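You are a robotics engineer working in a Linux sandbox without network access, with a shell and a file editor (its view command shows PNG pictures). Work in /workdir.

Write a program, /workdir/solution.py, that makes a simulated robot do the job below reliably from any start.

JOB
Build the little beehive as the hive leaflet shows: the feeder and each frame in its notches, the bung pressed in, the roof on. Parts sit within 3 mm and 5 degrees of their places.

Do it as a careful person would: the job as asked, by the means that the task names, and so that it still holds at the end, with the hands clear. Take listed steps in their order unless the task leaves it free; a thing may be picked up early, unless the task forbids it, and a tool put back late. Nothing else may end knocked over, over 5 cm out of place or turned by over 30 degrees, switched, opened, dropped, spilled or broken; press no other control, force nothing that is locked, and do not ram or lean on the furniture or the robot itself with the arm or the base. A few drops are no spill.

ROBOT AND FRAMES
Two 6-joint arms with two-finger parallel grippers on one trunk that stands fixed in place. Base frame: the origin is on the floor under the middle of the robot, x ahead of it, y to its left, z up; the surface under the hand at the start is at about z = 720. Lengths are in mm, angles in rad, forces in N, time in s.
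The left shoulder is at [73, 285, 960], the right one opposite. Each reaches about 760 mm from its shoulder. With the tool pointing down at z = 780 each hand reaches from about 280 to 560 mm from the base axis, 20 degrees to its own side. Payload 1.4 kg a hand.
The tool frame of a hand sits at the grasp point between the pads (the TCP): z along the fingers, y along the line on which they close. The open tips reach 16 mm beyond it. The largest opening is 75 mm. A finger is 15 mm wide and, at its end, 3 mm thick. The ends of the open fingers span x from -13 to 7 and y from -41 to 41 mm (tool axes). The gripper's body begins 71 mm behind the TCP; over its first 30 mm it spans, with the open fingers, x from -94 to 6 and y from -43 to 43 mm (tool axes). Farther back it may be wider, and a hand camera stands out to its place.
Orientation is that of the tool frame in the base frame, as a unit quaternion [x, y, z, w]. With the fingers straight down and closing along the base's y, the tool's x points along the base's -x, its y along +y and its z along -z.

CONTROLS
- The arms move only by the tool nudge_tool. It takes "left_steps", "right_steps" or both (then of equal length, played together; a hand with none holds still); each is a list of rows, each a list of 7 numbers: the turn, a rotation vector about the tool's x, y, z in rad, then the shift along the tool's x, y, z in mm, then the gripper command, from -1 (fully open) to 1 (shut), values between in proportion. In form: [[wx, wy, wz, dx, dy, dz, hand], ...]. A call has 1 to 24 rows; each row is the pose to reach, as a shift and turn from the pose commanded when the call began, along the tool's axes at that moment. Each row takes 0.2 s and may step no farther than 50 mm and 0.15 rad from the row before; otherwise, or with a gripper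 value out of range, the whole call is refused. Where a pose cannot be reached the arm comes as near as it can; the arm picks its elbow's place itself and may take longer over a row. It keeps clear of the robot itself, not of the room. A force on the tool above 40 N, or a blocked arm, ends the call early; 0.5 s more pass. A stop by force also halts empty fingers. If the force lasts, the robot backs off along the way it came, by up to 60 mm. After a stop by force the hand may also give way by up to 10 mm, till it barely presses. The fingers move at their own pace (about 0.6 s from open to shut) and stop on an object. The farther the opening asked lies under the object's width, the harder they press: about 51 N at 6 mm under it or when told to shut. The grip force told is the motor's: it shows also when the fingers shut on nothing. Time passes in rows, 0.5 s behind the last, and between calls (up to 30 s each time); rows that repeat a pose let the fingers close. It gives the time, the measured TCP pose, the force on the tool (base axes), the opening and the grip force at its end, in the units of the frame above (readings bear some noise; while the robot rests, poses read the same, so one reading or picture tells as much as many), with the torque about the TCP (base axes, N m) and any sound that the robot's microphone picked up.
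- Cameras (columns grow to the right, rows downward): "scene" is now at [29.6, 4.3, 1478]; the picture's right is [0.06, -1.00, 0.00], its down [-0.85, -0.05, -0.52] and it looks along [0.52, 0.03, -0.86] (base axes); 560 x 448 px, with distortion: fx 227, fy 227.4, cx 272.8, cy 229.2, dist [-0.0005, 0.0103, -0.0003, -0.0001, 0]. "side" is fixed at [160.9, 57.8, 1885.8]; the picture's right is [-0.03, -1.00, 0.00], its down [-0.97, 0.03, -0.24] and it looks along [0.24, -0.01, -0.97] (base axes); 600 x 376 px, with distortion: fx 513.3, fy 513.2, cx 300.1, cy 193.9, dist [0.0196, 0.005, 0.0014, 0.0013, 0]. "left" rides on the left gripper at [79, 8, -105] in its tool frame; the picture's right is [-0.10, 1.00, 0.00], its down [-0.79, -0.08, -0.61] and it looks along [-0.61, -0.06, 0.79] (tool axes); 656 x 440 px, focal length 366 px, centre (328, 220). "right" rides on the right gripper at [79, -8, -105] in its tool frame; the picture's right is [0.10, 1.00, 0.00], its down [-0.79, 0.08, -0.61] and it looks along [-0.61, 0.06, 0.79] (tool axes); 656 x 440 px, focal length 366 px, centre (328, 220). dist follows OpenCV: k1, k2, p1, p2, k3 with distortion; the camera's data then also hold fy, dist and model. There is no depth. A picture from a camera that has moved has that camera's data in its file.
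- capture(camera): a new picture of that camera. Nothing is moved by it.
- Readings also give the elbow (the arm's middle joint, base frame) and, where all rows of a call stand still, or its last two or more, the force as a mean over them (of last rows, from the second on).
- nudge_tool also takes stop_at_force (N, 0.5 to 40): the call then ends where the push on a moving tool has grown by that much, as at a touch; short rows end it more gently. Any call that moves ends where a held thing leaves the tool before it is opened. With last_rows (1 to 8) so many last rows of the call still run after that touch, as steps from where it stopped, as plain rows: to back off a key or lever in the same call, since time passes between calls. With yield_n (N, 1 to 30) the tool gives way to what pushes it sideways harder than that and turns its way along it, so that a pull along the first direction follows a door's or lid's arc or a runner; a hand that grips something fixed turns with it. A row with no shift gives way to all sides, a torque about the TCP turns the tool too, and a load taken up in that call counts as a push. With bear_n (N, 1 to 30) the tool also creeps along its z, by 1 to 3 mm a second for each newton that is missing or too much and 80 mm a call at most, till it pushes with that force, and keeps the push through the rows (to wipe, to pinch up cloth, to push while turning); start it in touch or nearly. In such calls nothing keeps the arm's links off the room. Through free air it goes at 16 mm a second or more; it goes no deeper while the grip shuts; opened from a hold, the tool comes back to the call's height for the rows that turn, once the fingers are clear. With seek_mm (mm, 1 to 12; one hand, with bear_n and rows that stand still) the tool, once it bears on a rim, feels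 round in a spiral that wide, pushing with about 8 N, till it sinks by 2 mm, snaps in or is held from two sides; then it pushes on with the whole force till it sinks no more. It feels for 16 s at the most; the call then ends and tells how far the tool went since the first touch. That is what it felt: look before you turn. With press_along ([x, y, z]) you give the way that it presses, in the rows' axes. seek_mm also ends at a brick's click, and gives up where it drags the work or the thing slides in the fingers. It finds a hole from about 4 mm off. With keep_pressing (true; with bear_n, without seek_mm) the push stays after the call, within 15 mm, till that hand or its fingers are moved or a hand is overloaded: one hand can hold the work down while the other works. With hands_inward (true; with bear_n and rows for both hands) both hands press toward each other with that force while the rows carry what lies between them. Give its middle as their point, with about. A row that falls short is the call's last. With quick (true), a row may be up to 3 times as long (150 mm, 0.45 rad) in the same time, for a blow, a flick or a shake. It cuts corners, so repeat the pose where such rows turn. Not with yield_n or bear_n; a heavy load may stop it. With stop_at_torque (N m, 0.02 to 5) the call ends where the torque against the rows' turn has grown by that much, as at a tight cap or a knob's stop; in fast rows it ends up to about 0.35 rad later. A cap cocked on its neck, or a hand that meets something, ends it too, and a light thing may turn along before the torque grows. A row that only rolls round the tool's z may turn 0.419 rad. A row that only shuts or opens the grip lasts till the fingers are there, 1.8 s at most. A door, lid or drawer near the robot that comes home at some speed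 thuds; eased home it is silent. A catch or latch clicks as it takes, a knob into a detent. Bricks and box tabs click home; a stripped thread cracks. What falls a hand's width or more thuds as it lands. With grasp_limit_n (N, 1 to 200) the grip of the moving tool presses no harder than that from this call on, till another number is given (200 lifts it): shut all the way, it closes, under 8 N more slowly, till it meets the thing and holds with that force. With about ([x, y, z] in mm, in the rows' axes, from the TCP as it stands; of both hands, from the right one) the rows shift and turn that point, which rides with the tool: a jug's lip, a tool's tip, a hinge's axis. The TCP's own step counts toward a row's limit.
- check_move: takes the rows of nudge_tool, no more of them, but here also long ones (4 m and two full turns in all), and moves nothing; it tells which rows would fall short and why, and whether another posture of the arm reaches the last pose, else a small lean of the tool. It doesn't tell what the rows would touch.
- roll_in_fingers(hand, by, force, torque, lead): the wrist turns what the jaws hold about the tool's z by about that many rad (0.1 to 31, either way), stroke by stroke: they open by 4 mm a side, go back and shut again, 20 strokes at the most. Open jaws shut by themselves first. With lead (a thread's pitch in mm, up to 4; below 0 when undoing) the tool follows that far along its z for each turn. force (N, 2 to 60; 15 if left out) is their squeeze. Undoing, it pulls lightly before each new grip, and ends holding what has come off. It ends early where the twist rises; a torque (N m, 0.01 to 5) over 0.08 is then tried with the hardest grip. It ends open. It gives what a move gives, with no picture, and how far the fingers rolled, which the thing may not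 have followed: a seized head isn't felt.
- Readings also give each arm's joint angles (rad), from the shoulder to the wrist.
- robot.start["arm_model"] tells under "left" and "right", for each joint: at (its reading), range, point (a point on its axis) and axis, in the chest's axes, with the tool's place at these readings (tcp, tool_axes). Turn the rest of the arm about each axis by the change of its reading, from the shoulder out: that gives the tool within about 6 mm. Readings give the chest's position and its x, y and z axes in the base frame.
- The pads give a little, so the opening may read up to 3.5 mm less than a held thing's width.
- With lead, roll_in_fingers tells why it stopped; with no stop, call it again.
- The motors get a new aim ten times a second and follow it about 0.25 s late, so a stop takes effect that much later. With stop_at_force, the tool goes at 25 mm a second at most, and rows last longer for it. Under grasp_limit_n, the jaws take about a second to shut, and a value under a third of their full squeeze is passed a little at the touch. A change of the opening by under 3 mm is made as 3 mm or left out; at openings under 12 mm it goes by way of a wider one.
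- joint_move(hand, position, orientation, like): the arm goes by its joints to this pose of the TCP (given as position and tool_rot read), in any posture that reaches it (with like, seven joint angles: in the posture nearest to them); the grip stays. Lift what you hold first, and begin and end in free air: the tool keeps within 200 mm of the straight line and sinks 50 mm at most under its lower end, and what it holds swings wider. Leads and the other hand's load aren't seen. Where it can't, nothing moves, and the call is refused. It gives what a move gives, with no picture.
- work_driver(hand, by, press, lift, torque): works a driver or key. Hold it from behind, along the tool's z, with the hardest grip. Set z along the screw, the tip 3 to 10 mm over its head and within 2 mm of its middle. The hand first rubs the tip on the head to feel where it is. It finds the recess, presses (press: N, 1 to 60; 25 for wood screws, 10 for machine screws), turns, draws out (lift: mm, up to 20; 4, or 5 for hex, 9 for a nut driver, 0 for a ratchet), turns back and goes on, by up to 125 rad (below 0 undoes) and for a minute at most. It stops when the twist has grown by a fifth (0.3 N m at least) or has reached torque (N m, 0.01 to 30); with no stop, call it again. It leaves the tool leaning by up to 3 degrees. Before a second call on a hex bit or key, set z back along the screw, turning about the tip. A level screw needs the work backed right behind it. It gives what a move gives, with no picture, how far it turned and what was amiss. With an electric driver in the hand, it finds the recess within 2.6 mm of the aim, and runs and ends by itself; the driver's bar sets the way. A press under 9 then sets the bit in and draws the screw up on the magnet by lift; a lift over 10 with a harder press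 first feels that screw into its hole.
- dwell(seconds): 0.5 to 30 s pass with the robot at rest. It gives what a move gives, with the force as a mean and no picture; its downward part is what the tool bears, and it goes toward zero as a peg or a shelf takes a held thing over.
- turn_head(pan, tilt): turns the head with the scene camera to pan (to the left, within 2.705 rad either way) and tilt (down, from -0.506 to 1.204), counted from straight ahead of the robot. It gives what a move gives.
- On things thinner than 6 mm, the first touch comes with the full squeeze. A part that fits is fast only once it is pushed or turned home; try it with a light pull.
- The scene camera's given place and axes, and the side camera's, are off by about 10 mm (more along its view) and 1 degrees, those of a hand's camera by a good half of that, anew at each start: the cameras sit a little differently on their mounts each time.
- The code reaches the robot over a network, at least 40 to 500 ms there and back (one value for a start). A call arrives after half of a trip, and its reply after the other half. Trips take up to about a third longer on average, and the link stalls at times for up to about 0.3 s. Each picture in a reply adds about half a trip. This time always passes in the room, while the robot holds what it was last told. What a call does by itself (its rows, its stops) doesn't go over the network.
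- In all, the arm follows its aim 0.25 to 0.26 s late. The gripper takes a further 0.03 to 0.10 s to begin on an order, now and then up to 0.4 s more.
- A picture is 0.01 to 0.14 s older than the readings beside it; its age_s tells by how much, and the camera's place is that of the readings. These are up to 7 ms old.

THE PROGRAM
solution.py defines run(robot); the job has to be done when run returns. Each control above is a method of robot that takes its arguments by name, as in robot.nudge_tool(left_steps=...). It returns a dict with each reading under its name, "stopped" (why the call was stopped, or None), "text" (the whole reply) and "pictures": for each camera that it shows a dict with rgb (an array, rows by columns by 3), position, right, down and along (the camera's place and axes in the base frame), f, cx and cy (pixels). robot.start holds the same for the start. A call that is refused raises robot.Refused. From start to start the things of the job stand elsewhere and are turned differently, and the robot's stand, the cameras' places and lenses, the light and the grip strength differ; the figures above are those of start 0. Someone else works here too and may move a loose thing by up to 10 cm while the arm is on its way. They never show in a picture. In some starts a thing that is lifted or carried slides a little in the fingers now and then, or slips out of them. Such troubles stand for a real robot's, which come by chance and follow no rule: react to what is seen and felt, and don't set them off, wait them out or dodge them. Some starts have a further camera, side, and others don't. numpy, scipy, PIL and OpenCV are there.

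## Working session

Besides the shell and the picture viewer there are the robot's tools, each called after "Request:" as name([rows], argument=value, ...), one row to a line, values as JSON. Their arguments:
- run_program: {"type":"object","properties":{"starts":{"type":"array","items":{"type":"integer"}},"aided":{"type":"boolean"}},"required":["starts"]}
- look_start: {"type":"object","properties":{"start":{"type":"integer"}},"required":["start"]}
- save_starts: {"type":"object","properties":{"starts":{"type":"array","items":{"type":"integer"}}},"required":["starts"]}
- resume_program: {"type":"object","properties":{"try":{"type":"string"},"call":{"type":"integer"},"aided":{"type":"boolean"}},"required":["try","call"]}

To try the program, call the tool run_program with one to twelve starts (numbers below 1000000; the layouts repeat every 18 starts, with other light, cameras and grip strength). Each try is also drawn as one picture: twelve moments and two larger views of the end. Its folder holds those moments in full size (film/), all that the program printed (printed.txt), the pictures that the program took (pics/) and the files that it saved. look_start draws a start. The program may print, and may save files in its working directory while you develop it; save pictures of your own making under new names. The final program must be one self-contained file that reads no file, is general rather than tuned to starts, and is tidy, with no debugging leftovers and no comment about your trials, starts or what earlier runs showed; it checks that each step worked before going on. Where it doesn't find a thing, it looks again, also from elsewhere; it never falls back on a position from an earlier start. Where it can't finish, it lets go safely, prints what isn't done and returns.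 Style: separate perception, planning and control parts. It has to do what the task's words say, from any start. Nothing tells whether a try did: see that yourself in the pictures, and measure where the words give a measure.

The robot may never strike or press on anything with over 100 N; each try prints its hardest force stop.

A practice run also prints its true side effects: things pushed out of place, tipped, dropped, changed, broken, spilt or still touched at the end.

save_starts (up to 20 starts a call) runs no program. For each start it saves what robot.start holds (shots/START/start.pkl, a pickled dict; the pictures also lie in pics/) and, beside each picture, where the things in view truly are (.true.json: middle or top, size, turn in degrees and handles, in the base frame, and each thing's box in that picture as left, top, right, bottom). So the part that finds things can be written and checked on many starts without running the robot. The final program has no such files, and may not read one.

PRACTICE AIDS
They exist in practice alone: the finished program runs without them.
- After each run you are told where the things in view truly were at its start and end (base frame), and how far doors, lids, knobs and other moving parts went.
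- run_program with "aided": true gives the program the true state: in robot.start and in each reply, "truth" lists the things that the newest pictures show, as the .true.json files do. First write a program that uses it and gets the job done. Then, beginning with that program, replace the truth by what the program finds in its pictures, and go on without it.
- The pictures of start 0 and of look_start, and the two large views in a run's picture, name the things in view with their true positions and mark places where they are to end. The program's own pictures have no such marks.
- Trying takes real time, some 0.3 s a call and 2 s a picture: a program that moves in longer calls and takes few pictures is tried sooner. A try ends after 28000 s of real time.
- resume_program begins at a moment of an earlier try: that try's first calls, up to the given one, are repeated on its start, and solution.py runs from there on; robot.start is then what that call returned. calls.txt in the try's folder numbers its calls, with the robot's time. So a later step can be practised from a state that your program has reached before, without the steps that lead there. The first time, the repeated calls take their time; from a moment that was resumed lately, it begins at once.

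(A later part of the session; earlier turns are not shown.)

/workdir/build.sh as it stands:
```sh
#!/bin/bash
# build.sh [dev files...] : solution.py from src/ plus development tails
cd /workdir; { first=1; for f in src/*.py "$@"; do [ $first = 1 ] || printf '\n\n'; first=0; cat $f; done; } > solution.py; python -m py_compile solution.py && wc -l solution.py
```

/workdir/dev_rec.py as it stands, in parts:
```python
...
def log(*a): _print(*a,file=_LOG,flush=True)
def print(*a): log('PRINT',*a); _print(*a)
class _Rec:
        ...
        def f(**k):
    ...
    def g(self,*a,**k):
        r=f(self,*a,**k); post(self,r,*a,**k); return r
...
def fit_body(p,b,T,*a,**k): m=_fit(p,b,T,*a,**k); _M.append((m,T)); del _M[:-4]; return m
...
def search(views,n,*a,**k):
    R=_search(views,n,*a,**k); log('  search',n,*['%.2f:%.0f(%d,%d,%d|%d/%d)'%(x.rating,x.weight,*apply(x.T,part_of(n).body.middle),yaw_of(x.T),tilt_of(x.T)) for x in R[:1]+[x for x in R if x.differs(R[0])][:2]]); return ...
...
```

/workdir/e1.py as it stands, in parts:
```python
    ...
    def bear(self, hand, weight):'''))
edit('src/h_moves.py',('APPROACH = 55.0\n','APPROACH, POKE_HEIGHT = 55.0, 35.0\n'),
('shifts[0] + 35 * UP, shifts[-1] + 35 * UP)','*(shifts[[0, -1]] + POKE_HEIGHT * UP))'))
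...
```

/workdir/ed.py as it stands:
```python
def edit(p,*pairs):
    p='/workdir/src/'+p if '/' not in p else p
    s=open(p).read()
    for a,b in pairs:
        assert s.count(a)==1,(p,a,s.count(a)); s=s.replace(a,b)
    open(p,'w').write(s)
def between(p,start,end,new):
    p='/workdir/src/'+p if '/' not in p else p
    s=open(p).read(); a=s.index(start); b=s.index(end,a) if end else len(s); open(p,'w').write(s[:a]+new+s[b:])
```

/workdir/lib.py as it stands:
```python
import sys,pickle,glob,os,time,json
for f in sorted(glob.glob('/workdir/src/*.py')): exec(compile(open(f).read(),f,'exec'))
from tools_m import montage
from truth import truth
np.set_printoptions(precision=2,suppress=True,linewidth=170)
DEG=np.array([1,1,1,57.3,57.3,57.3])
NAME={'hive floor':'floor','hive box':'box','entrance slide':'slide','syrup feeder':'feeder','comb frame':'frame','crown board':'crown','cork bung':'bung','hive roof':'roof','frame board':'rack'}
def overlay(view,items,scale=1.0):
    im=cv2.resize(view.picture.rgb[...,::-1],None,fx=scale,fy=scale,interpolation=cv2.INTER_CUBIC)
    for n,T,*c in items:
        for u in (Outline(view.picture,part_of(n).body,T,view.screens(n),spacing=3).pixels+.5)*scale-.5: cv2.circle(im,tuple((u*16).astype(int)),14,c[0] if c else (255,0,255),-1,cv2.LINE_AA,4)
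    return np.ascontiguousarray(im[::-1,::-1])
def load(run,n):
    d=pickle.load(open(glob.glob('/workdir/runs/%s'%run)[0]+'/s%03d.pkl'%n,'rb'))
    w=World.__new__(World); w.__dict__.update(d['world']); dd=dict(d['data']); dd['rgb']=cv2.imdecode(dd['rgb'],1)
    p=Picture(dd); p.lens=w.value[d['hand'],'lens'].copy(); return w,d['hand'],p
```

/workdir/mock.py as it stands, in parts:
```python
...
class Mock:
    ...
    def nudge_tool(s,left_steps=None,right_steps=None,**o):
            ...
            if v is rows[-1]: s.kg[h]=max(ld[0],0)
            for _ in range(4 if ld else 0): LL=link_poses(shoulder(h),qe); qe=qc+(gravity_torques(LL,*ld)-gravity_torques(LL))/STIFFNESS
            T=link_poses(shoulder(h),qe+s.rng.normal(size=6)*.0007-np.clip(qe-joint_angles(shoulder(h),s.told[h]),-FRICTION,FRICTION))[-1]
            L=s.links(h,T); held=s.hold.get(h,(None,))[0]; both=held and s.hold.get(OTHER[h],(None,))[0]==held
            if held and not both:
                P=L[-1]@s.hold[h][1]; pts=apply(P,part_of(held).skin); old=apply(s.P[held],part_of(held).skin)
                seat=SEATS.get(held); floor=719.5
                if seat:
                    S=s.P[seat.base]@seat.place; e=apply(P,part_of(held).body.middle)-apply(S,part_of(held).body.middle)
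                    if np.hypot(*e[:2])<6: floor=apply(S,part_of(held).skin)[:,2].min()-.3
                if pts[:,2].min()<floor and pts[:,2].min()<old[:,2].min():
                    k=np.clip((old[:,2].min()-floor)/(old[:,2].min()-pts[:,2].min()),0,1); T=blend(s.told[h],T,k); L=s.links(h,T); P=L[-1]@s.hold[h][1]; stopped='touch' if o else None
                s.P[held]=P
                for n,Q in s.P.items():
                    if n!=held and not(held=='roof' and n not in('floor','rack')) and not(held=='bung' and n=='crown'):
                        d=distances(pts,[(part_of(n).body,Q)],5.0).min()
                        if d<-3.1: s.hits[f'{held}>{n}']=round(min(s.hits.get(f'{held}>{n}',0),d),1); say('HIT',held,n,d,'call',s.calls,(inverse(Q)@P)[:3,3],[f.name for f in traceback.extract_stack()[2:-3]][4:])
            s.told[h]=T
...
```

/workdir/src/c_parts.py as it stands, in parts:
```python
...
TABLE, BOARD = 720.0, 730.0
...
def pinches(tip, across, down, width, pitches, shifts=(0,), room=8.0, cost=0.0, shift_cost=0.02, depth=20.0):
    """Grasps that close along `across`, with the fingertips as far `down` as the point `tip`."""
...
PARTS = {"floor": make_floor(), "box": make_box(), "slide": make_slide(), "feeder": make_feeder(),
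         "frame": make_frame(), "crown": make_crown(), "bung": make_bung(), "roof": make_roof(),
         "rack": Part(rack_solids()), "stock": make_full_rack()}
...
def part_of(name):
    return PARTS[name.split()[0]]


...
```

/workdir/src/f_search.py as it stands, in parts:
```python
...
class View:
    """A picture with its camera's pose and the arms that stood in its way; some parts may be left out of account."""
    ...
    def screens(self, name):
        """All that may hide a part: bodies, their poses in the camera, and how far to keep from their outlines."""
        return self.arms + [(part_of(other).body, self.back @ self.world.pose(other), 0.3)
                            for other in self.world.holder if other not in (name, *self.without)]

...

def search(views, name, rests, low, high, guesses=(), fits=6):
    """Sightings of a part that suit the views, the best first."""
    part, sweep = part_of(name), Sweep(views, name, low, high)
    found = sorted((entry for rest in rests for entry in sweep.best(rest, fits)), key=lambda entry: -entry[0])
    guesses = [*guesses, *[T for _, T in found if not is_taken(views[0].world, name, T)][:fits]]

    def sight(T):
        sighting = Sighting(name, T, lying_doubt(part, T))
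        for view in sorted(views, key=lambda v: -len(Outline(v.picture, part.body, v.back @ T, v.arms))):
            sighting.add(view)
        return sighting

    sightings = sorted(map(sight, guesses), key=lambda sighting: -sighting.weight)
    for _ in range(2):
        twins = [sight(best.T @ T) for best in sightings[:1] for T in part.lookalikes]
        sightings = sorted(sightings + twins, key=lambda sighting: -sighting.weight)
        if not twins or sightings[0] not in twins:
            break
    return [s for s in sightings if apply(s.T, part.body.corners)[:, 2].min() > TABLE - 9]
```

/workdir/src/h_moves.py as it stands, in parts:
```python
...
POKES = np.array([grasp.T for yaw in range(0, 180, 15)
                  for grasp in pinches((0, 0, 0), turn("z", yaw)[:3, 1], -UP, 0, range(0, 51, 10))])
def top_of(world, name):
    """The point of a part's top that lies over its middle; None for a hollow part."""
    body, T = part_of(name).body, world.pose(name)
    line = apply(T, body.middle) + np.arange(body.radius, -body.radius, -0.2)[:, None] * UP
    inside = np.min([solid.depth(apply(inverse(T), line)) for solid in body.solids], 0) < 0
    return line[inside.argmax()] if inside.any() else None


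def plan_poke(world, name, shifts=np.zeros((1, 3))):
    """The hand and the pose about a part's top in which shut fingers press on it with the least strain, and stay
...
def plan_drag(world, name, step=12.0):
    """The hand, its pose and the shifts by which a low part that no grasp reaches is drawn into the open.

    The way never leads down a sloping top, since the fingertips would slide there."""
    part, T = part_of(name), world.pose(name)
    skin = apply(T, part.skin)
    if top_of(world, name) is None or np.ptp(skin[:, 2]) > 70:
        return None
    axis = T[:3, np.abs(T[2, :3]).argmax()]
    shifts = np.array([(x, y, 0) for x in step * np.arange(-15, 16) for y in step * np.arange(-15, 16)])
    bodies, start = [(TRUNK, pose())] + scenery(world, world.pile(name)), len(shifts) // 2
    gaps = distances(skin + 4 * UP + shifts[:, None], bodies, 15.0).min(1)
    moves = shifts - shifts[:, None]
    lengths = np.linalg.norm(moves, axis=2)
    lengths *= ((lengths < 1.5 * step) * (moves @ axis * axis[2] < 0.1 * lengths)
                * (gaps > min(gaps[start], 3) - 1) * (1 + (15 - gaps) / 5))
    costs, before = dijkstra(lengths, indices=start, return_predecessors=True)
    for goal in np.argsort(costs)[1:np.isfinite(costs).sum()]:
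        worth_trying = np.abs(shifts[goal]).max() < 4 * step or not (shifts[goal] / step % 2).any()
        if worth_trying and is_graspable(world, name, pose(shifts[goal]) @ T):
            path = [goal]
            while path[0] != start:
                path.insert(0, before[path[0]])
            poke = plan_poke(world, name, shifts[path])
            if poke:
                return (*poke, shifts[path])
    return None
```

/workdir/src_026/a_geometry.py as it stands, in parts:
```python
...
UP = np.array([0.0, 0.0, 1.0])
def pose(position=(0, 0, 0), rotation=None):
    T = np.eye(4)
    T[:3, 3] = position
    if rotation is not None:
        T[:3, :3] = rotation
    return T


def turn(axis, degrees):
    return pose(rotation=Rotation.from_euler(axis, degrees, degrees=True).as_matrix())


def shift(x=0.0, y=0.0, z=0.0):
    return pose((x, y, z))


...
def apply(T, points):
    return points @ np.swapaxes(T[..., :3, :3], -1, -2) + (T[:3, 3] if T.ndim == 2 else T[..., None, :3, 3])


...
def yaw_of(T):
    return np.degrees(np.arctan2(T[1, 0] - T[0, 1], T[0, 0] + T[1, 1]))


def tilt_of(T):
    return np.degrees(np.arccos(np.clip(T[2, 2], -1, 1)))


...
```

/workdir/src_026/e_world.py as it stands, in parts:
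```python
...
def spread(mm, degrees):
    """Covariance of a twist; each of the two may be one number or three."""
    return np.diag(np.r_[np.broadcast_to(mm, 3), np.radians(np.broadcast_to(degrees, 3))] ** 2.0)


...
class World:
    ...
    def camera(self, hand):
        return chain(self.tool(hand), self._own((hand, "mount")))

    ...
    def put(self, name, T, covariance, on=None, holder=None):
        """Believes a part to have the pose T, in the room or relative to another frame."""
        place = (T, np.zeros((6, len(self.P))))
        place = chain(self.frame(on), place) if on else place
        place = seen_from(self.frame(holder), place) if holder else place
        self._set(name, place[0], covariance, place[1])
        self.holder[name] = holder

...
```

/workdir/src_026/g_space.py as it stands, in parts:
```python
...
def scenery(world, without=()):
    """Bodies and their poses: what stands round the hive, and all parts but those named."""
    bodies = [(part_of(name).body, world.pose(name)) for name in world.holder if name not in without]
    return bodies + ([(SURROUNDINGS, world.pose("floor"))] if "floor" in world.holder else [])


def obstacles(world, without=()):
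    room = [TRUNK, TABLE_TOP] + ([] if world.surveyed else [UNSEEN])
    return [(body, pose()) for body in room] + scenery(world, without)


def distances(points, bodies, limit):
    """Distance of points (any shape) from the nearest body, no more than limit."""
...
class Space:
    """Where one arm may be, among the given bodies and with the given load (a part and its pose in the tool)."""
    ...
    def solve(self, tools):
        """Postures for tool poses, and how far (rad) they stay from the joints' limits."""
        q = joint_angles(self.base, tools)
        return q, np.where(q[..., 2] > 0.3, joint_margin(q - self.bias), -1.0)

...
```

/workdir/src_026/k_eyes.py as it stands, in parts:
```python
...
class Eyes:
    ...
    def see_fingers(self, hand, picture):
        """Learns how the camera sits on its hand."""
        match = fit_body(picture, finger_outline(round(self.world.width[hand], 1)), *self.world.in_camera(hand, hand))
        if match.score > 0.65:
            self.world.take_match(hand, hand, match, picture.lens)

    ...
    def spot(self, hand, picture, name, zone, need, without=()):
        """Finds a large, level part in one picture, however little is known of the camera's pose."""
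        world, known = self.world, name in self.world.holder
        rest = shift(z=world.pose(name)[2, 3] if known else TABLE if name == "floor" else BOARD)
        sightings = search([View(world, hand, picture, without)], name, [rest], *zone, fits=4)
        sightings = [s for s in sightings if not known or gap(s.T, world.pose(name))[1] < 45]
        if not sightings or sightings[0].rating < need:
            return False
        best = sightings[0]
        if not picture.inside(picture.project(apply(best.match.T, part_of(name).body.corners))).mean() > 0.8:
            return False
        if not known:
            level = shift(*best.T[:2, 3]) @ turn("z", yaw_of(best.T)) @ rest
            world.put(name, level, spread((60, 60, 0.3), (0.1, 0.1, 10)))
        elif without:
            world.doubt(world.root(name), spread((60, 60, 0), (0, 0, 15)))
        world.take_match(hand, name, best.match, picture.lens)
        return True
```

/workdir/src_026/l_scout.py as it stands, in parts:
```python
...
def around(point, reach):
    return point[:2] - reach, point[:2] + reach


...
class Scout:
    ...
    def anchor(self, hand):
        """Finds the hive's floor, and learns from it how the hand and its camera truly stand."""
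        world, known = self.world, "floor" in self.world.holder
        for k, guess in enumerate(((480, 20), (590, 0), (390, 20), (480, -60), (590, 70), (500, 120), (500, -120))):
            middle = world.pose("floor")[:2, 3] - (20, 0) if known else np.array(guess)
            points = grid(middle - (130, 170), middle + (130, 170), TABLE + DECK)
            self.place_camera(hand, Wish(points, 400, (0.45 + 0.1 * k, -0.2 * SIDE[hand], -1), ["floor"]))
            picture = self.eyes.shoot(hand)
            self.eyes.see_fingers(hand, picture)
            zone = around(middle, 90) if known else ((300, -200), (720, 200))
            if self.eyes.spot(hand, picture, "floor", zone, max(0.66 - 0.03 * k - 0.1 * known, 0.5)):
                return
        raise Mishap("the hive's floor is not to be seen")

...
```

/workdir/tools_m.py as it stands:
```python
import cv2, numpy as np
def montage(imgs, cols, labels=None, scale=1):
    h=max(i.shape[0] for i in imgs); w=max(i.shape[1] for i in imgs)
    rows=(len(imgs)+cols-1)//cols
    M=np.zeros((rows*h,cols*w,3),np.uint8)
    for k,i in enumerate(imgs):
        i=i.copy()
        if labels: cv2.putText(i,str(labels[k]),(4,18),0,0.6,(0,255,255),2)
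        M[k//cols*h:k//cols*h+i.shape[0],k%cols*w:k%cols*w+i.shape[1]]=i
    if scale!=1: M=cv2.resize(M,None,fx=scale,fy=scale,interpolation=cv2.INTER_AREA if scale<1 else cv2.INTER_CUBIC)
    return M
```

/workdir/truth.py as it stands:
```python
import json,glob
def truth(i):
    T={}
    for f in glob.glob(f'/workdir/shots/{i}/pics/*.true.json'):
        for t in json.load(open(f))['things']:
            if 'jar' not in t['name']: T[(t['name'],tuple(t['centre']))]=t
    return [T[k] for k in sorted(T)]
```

```bash
cd /workdir; export OMP_NUM_THREADS=1 OPENBLAS_NUM_THREADS=1; sed -n 1,35p runs/028_start40/log.txt | cut -c1-130 | grep -v "line_up\|fingers"; cat show.py; python show.py out 3 0.62 028_start40 3 4 8 9 10 11
```

```text
LAYOUT 4 ['box', 'crown', 'roof']
  go left [ 304.8  300.9 1235.8] call 1
  go right [ 304.6 -298.6 1236. ] call 2
  go right [418.6 -62.4 960.8] call 3
shot 1 right call 4 t 9 real 23 cpu 1 mem 122
  search floor 0.87:311(540,37,739|-3/0) 0.75:217(578,39,739|176/0) 0.75:214(579,37,739|176/0)
   spot floor True
  go right [ 311.5 -216.  1001.7] call 5
shot 2 right call 6 t 13 real 37 cpu 3 mem 174
   see rack True 0.81 n775 [ 3.6 -3.2  2.7  0.1 -0.6 -1.7]
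  go right [ 306.7 -300.4 1235. ] call 7
  go left [ 305.   141.8 1017.8] call 8
shot 3 left call 9 t 21 real 57 cpu 4 mem 174
  search floor 0.67:154(501,89,739|-1/0) 0.64:128(542,88,739|-179/0) 0.61:120(537,88,739|179/0)
   spot floor True
  go left [ 336.6  385.4 1006. ] call 10
shot 4 left call 11 t 26 real 70 cpu 5 mem 174
   see box True 0.53/0.89 n793 [ 23.9  -6.4 -13.5  -1.6   3.1   0.2]
  misfit box [344.9 -16.6   3.1] sd [5.  4.  3.  1.1 1.  1.1] [-124.8  322.4    7.2]
PLAN box ['l w13 t12 a0 @[-60.   0.  69.]']
  go left [381.2 392.7 860.2] call 12
shot 5 left call 13 t 30 real 81 cpu 6 mem 177
   see floor True 0.73/0.73 n214 [21.5 12.8 15.3 -1.7 -1.2  1.9]
   see box True 0.48/0.80 n508 [10.5 -8.4  6.8 -1.6 -0.4 -0.4]
  misfit box [335.3 -13.1   4. ] sd [3.5 3.6 2.6 0.3 0.8 0.5] [-117.6  314.9   11.1]
PLAN box ['l w13 t12 a0 @[-60.   0.  69.]']
  go left [394.3 387.1 864.4] call 14
shot 6 left call 15 t 33 real 91 cpu 8 mem 205
   see floor True 0.76/0.78 n230 [ 2.4  2.4 -2.3  0.   0.3  0.5]
   see box True 0.85 n672 [-1.3 -0.4 -0.2 -0.   0.1  0.1]
shot 7 left call 23 t 46 real 130 cpu 8 mem 205
   see box True 0.85 n378 [-0.5  0.  -2.1  0.   0.5 -0.4]
# show.py out cols scale run n...   : pictures with the belief after them (next shot's world is not used) drawn in
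from lib import *
out,cols,scale,run=sys.argv[1],int(sys.argv[2]),float(sys.argv[3]),sys.argv[4]; I=[];L=[]
for n in map(int,sys.argv[5:]):
    w,h,p=load(run,n); v=View(w,h,p)
    I.append(overlay(v,[] if os.environ.get('RAW') else [(k,v.back@w.pose(k)) for k in w.holder],scale)); L.append('%d %s'%(n,h))
cv2.imwrite('v/'+out+'.png',montage(I,cols,L,1.0))
```

View /workdir/v/out.png

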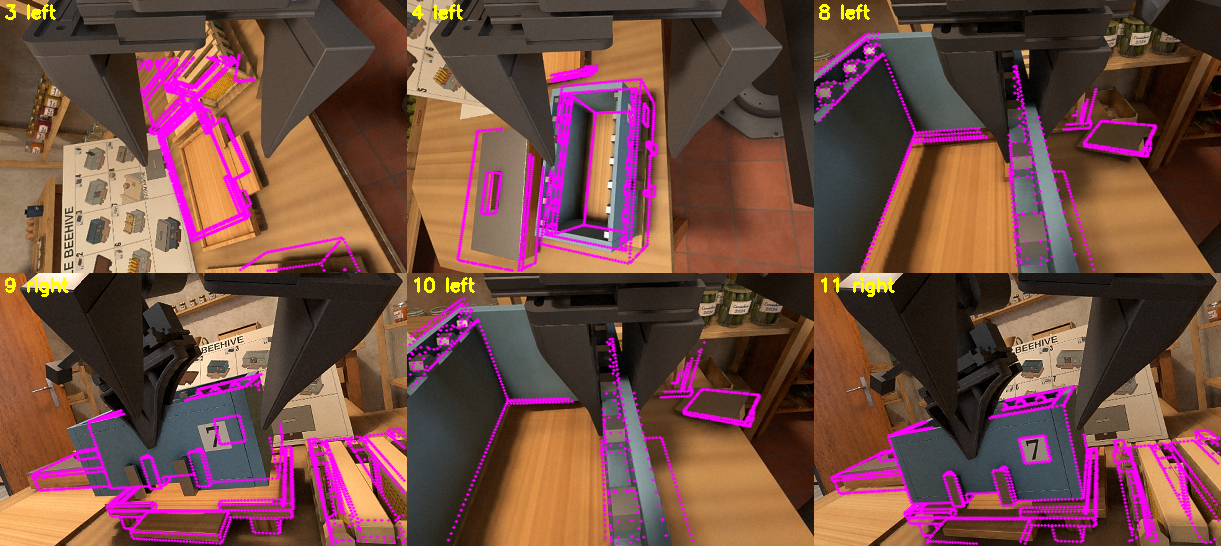

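```bash
cd /workdir; export OMP_NUM_THREADS=1 OPENBLAS_NUM_THREADS=1; for f in runs/02[3-8]*/log.txt; do echo -n "$(basename $(dirname $f)): "; grep "search floor" $f | head -3 | awk '{printf "%s/%s  ", $3, $4}' | sed 's/([^)]*)//g'; echo; done | grep -v 027 | paste - - | cut -c1-170
cat > t1.py <<'E'
from lib import *
w,h,p=load('028_start40',3); e=Eyes(None,w); e.see_fingers(h,p); v=View(w,h,p)
mid=w.pose('floor')[:2,3]-(20,0)
R=search([v],'floor',[shift(z=720)],*around(mid,90),fits=4); I=[]
for s in R[:3]: print('%.2f %.0f'%(s.rating,s.weight),s.T[:3,3],yaw_of(s.T),s.match.score,(v.camera@s.match.T)[:3,3],tilt_of(v.camera@s.match.T))
I.append(overlay(v,[('floor',R[0].match.T)],1.0))
m=R[0].match
for k in range(4):
    m=fit_body(p,PARTS['floor'].body,m.T,spread(8,2),v.screens('floor')); print(m.score,m.count,(v.camera@m.T)[:3,3],tilt_of(v.camera@m.T))
I.append(overlay(v,[('floor',m.T)],1.0))
cv2.imwrite('v/out.png',np.hstack([cv2.resize(i[90:430,200:480],None,fx=2,fy=2) for i in I]))
print(np.sqrt(np.diag(v.doubt))*DEG)
E
python t1.py
```

```text
023_start11: 	024_start18: 0.84:279/0.74:180  0.83:275/0.73:201  
024_start20: 0.87:296/0.80:229  0.75:231/0.71:184  	024_start21: 0.89:322/0.78:252  0.90:317/0.82:252  0.85:290/0.74:198  
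024_start23: 0.83:270/0.71:185  0.87:296/0.78:225  	024_start29: 0.81:270/0.70:183  0.79:244/0.73:185  
024_start34: 0.87:366/0.77:270  0.83:281/0.68:165  	025_start2: 0.65:124/0.64:104  0.79:216/0.69:157  
026_start37: 0.81:210/0.70:133  0.86:290/0.77:216  	026_start40: 0.65:158/0.67:154  0.86:295/0.77:221  0.84:281/0.74:207  
026_start48: 0.85:293/0.74:218  0.90:305/0.81:233  0.85:319/0.76:240  	026_start49: 0.60:123/0.57:104  0.89:307/0.81:243  0.86:243/0.72:151  
026_start51: 0.86:325/0.75:230  0.73:219/0.72:197  	026_start53: 0.84:232/0.76:173  0.79:230/0.71:169  
028_start40: 0.87:311/0.75:217  0.67:154/0.64:128  	028_start46: 0.88:328/0.77:235  0.86:311/0.76:222  
028_start48: 0.85:323/0.76:238  0.87:292/0.72:185  	028_start49: 0.86:238/0.72:153  0.88:328/0.79:248  
028_start51: 0.83:292/0.72:197  0.88:311/0.79:226  	028_start53: 0.79:226/0.69:152  0.89:293/0.83:237  
0.67 154 [520.27  88.93 720.01] -1.027941839799955 0.6470690355002733 [531.75  90.7  713.02] 5.021820517440511
0.64 128 [523.28  88.21 720.03] -179.10972861088274 0.6284090805788654 [530.71  91.2  714.29] 6.211656111336383
0.61 119 [518.45  88.42 720.  ] 179.4427409066606 0.5947828731329365 [527.44  90.96 716.2 ] 5.9955048293059265
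0.6901744703595168 692 [545.05  92.88 698.27] 7.913392094645552
0.6965030566158632 692 [545.77  92.93 697.52] 8.123029315408187
0.699992792147178 692 [545.97  92.91 697.33] 8.090338383342688
0.7021531471045562 692 [545.99  92.91 697.33] 8.092739661697042
[10.96 10.97 11.1   2.46  3.32  2.52]
```

View /workdir/v/out.png

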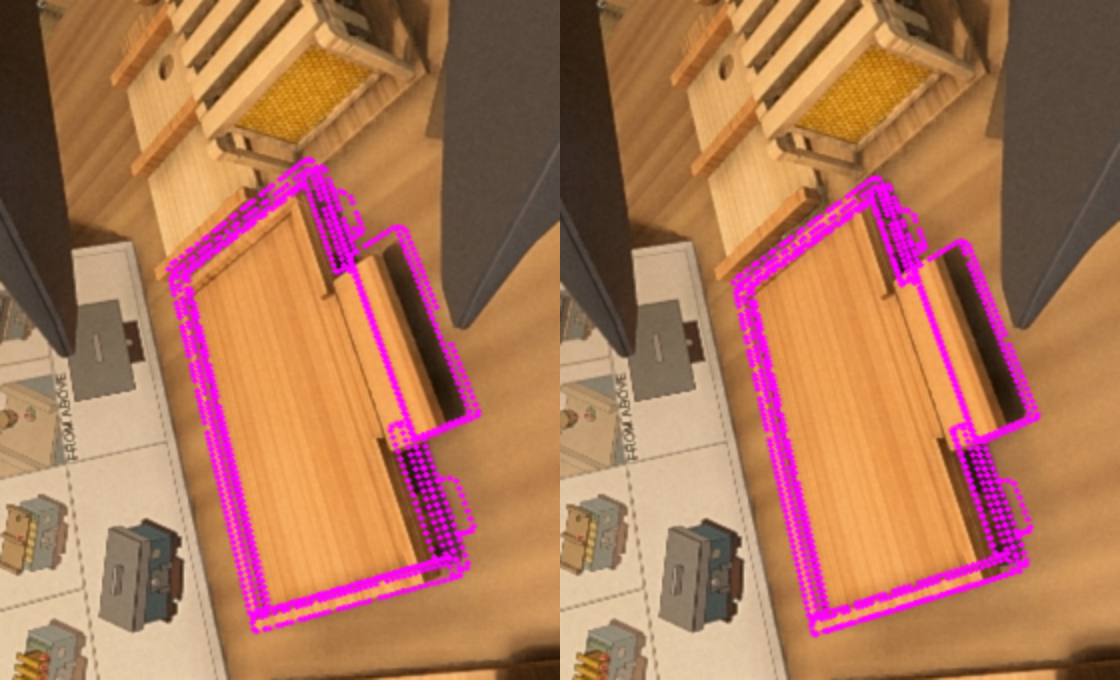

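```bash
cd /workdir; export OMP_NUM_THREADS=1 OPENBLAS_NUM_THREADS=1; cat > t_.py <<'E'
from ed import *
edit('f_search.py',
('''def search(views, name, rests, low, high, guesses=(), fits=6):
    """Sightings of a part that suit the views, the best first."""''','''def search(views, name, rests, low, high, guesses=(), fits=6):
    """Sightings of a part that suit the views and do not sink below its rests, the best first."""'''),
('''    return [s for s in sightings if apply(s.T, part.body.corners)[:, 2].min() > TABLE - 9]
''','''    lowest = min(TABLE, *[apply(rest, part.body.corners)[:, 2].min() for rest in rests])
    return [s for s in sightings if apply(s.T, part.body.corners)[:, 2].min() > lowest - 9]
'''))
edit('k_eyes.py',
('''        sightings = search([View(world, hand, picture, without)], name, [rest], *zone, fits=4)
''','''        rests = [shift(z=error) @ rest for error in (0, 15, -15, 30, -30)]
        sightings = search([View(world, hand, picture, without)], name, rests, *zone)
'''))
edit('l_scout.py',('''max(0.66 - 0.03 * k - 0.1 * known, 0.5)''','''0.76 - 0.035 * k'''))
E
python t_.py; cat > t1.py <<'E'
from lib import *
for run,n in (('028_start40',3),('026_start40',1),('025_start2',1),('026_start49',1),('026_start51',0),('024_start20',0),('026_start53',0),('028_start53',1),('024_start29',0)):
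    if n==0: n=[int(l.split()[1]) for l,m in zip(*(lambda L:(L,L[1:]))(open(f'runs/{run}/log.txt').readlines())) if m.startswith('  search floor')][1]
    w,h,p=load(run,n); e=Eyes(None,w); e.see_fingers(h,p); v=View(w,h,p); t=time.time()
    zone=around(w.pose('floor')[:2,3]-(20,0),90) if 'floor' in w.holder else ((300,-200),(720,200))
    R=search([v],'floor',[shift(z=720+d) for d in (0,15,-15,30,-30)],*zone)
    print(run,n,h,*['%.2f(%d,%d,%d|%d)'%(s.rating,*s.T[:3,3],yaw_of(s.T)) for s in R[:3]],'tilt %.1f'%tilt_of(v.camera@R[0].match.T),'%.1fs'%(time.time()-t))
w,h,p=load('028_start40',50); print([k for k in w.holder])
E
python t1.py; grep -n "^shot\|PLAN roof" runs/028_start40/log.txt | tail -8 | cut -c1-60
```

```text
028_start40 3 left 0.87(563,88,690|1) 0.76(561,88,690|-179) 0.70(535,88,705|0) tilt 6.9 4.6s
026_start40 1 left 0.85(548,71,689|0) 0.69(528,72,690|0) 0.65(532,70,720|-1) tilt 6.4 5.1s
025_start2 1 right 0.80(560,37,705|-1) 0.79(571,43,690|-1) 0.69(551,25,705|0) tilt 2.0 3.8s
026_start49 1 left 0.88(414,51,705|0) 0.87(418,44,690|0) 0.76(414,49,705|-179) tilt 1.3 3.6s
026_start51 5 right 0.84(463,-3,690|0) 0.83(457,-6,705|-1) 0.73(443,-21,720|0) tilt 2.5 4.0s
024_start20 5 right 0.76(560,43,705|-1) 0.75(554,33,720|-2) 0.75(564,50,690|-2) tilt 1.6 4.2s
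026_start53 5 right 0.79(622,-2,690|-1) 0.79(611,-6,705|0) 0.79(599,-13,720|-1) tilt 1.3 3.8s
028_start53 1 right 0.79(620,-4,690|-1) 0.79(582,-11,734|0) 0.79(611,-5,705|0) tilt 1.3 4.2s
024_start29 5 right 0.80(448,-47,704|0) 0.81(455,-39,690|0) 0.71(446,-48,705|-179) tilt 4.1 4.3s
['floor', 'rack', 'box', 'feeder', 'slide', 'bung', 'frame 1', 'frame 2', 'frame 3', 'frame 4', 'frame 5', 'crown']
365:shot 51 left call 174 t 391 real 1693 cpu 100 mem 557
369:PLAN roof None
375:shot 52 left call 177 t 402 real 1734 cpu 104 mem 557
378:shot 53 left call 179 t 406 real 1746 cpu 104 mem 557
381:PLAN roof None
387:shot 54 left call 182 t 416 real 1783 cpu 107 mem 557
391:shot 55 left call 184 t 420 real 1799 cpu 107 mem 557
394:PLAN roof None
```

```bash
cd /workdir; export OMP_NUM_THREADS=1 OPENBLAS_NUM_THREADS=1; sed -i 's/for error in (0, 15, -15, 30, -30)/for error in (15, 0, -15, -30, -45)/' src/k_eyes.py; cat > t1.py <<'E'
from lib import *
w,h,p=load('028_start40',55); print('roof' in w.holder, w.value['left','offset']*57.3, w.value['left','base'][:3,3], w.value['left','flex'])
for T in (shift(684,424,724)@turn('x',4),shift(673,427,728)):
    w.put('roof',T,spread(1,1)); t=time.time(); r=plan_drag(w,'roof'); print(r and r[2][-1],time.time()-t, plan_poke(w,'roof') is not None)
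    sp=Space(w,'left',obstacles(w,['roof'])); top=top_of(w,'roof')
    for P in (POKES,np.array([g.T for yaw in range(0,180,15) for g in pinches((0,0,0),turn('z',yaw)[:3,1],-UP,0,(60,70))])):
        q,m=sp.solve(pose(top)@P); print(top,np.sort(m)[::-1][:5], np.sort(sp.solve(pose(top+35*UP)@P)[1])[::-1][:5])
    skin=apply(T,PARTS['roof'].skin); print([(n,distances(skin+4*UP,[(part_of(n).body,w.pose(n))],15.).min()) for n in ('box','floor')], distances(skin+4*UP,scenery(w,['roof']),15.).min())
E
python t1.py
```

```text
False [ 0.35  0.15 -0.21 -5.24 -0.15  1.55] [ 42.3  294.8  963.11] [ 0.    0.   -0.    0.    0.02  0.01]
None 0.0004024505615234375 True
[684.   421.68 790.44] [0.63 0.6  0.54 0.45 0.29] [0.59 0.57 0.5  0.41 0.22]
[684.   421.68 790.44] [1.   0.99 0.98 0.9  0.87] [1.07 1.05 1.   0.89 0.87]
[('box', np.float64(15.0)), ('floor', np.float64(15.0))] 15.0
[-120.    0.    0.] 0.344616174697876 True
[673.   427.   794.32] [0.72 0.69 0.64 0.55 0.44] [0.68 0.65 0.6  0.5  0.38]
[673.   427.   794.32] [1.02 1.   0.97 0.97 0.94] [1.08 1.05 1.04 0.96 0.93]
[('box', np.float64(15.0)), ('floor', np.float64(15.0))] 15.0
```

```bash
cd /workdir; export OMP_NUM_THREADS=1 OPENBLAS_NUM_THREADS=1; cat > t_.py <<'E'
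from ed import *
edit('h_moves.py',
('''    skin = apply(T, part.skin)
    if top_of(world, name) is None or np.ptp(skin[:, 2]) > 70:
        return None
    axis = T[:3, np.abs(T[2, :3]).argmax()]
''','''    skin, size, upright = apply(T, part.skin), part.body.high - part.body.low, np.abs(T[2, :3]).argmax()
    if top_of(world, name) is None or size[upright] > size.min():
        return None
    axis = T[:3, upright]
'''))
E
python t_.py; grep -v "NOTE.*stops so far" runs/028_start40/log.txt | grep -B14 -A3 "no free route" | cut -c1-150; echo; grep -B12 -A8 "met something" runs/028_start49/log.txt | cut -c1-150
```

```text
  misfit crown [ 290.1 -117.4    0.4] sd [3.3 3.2 3.6 1.5 1.5 1.3] [  42.3 -286.8  -16.7]
PLAN crown ['r~ w13 t35 a0 @[-15.   0.  20.]', 'l~ w13 t72 a0 @[45.  0. 18.]', 'r w13 t49 a0 @[ 0.  0. 20.]']
  go right [ 583.5 -241.5  809.7] call 92
shot 26 right call 93 t 190 real 752 cpu 47 mem 227
   see floor True 0.68 n93 [-1.6 -0.2  0.5  0.1  0.2  0. ]
   see crown False 0.57/0.53 n524 [ 1.1 -0.8  1.4 -0.4 -0.4  0.2]
  search crown 0.59:79(621,-240,743|0/1) 0.57:66(621,-240,744|-179/1) 0.58:58(655,-237,731|-179/4)
   see crown True 0.57 n524 [ 1.1 -0.8  1.4 -0.4 -0.4  0.2]
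  line_up [0.5 0.7] call 94
  line_up [0.4 0.8] call 95
  fingers right 0 13.7 59.1 [1.3, 1.1, 0.3]
shot 27 right call 98 t 201 real 802 cpu 51 mem 227
   see crown True 0.60/0.60/0.59 n351 [ 0.1 -0.5 -0.2  0.   0.4  0.2]
PLAN crown ['r~ w13 t35 a0 @[-14.   0.  20.]', 'l~ w13 t72 a0 @[45.  0. 18.]', 'r w13 t49 a0 @[ 0.  0. 20.]']
PRINT Trouble: no free route for the right arm.
  fingers right 0 13.7 58.8 [0.1, 0.2, -2.4]
  misfit crown [ 291.6 -100.4    0.6] sd [1.8 1.8 1.6 0.4 0.5 0.3] [  41.1 -288.6    2. ]
  go left [ 290.1  288.9 1223.8] call 101

   see box True 0.84 n681 [ 0.3 -0.2 -0.3  0.2 -0.1 -0.2]
  misfit box [0.7 0.  0. ] sd [0.2 0.3 0.3 0.1 0.1 0.1] [ 0.7  0.1 29.9]
  misfit box [0.7 0.  0. ] sd [0.2 0.3 0.3 0.1 0.1 0.1] [ 0.7  0.1 29.9]
  misfit box [0.7 0.  0. ] sd [0.2 0.3 0.3 0.1 0.1 0.1] [ 0.7  0.1 29.9]
  misfit feeder [322.8 -52.1  74.8] sd [4.1 4.4 3.2 2.5 2.5 2.5] [-212.7 -327.8   39.9]
PLAN feeder ['r w18 t9 a0 @[34.  0. -0.]']
  go left [ 297.9  300.5 1238.7] call 42
  go right [ 208.3 -299.7  851.7] call 44
shot 15 right call 45 t 74 real 242 cpu 13 mem 182
   see rack True 0.75/0.74 n418 [-11.8  -2.   -2.8   0.    0.7   0.4]
   see feeder True 0.88 n79 [ 3.2 -3.6 -2.2  1.7  0.3 -0.2]
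  line_up [1.4 0.5] call 46
PRINT Trouble: the right fingers met something on their way to the feeder.
  go right [ 321.5 -298.6 1228.2] call 49
  misfit feeder [327.1 -53.7  75.1] sd [2.3 2.4 1.7 0.6 1.  0.3] [-215.7 -332.    37.6]
PLAN feeder ['r w18 t9 a0 @[34.  0. -0.]', 'r w18 t9 a0 @[ 0.  0. -0.]']
  go right [ 209.3 -324.   849.9] call 50
shot 16 right call 51 t 87 real 279 cpu 16 mem 195
   see rack True 0.71/0.72 n407 [-0.  -0.7  0.7  0.2 -0.5 -0. ]
   see feeder True 0.81 n130 [-1.7  0.3 -1.2 -2.3 -1.8 -0.2]
  line_up [1.1 0.4] call 52
```

```bash
cd /workdir; export OMP_NUM_THREADS=1 OPENBLAS_NUM_THREADS=1; timeout 500 python mock.py 17,4 2>&1 | cut -c1-400 | tail; ./build.sh dev_rec.py; cp -r src src_029
```

```text
== 17 sim 455 cpu 17 calls 500 bad {'box': 343, 'slide': 928, 'feeder': 476, 'frame 1': 595, 'frame 2': 595, 'frame 3': 595, 'frame 4': 595, 'frame 5': 595, 'crown': 674, 'bung': 307, 'roof': 223} hits {'box>floor': -10.2} 
    {} 
    ['Trouble: the box did not go into its place.', 'Not fitted: box, slide, feeder, frame 1, frame 2, frame 3, frame 4, frame 5, crown, bung, roof.']
== 4 sim 516 cpu 38 calls 471 bad {'box': 3, 'frame 4': 3, 'frame 5': 3} hits {'box>floor': -6.6, 'slide>floor': -4.5, 'feeder>box': -5.4, 'frame 1>box': -3.8, 'frame 2>box': -4.3, 'frame 3>box': -5.5, 'frame 4>box': -5.2, 'frame 5>box': -5.0, 'crown>box': -3.3, 'crown>feeder': -4.2, 'crown>frame 1': -5.1, 'crown>frame 4': -3.7, 'crown>frame 5': -4.5, 'l>roof': -18.2} 
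    {'slide': 'l~(w66 t52) r(w18 t74)'} 
    ['Trouble: the box did not go into its place.', 'drag roof [-96.  48.   0.]', 'The hive is built.']
2772 solution.py
```

```bash
cd /workdir; export OMP_NUM_THREADS=1 OPENBLAS_NUM_THREADS=1; sed -i 's/e=apply(P,part_of(held).body.middle)-apply(S/e=apply(s.P[held],part_of(held).body.middle)-apply(S/; s/if np.hypot(\*e\[:2\])<6: floor/if np.hypot(*e[:2])<9: floor/' mock.py; timeout 500 python mock.py 17 2>&1 | cut -c1-500 | tail
```

```text
== 17 sim 536 cpu 54 calls 444 bad {'frame 2': 3, 'frame 3': 3} hits {'box>floor': -7.3, 'slide>floor': -3.4, 'feeder>box': -4.7, 'frame 1>box': -4.6, 'frame 2>box': -5.6, 'frame 3>box': -5.5, 'frame 4>box': -3.9, 'frame 5>box': -5.3, 'crown>box': -3.8, 'crown>feeder': -5.1, 'crown>frame 1': -3.9, 'crown>frame 4': -5.0, 'crown>frame 5': -5.1, 'bung>feeder': -5.1, 'l>roof': -11.9} 
    {'slide': 'r~(w66 t82) l(w18 t74)', 'frame 1': 'r(w18 t10) l(w18 t39)', 'frame 2': 'r(w18 t10) l(w18 t49)', 'roof': 'l~(w15 t87) r(w46 t89)'} 
    ['drag roof [-144.    0.    0.]', 'The hive is built.']
```

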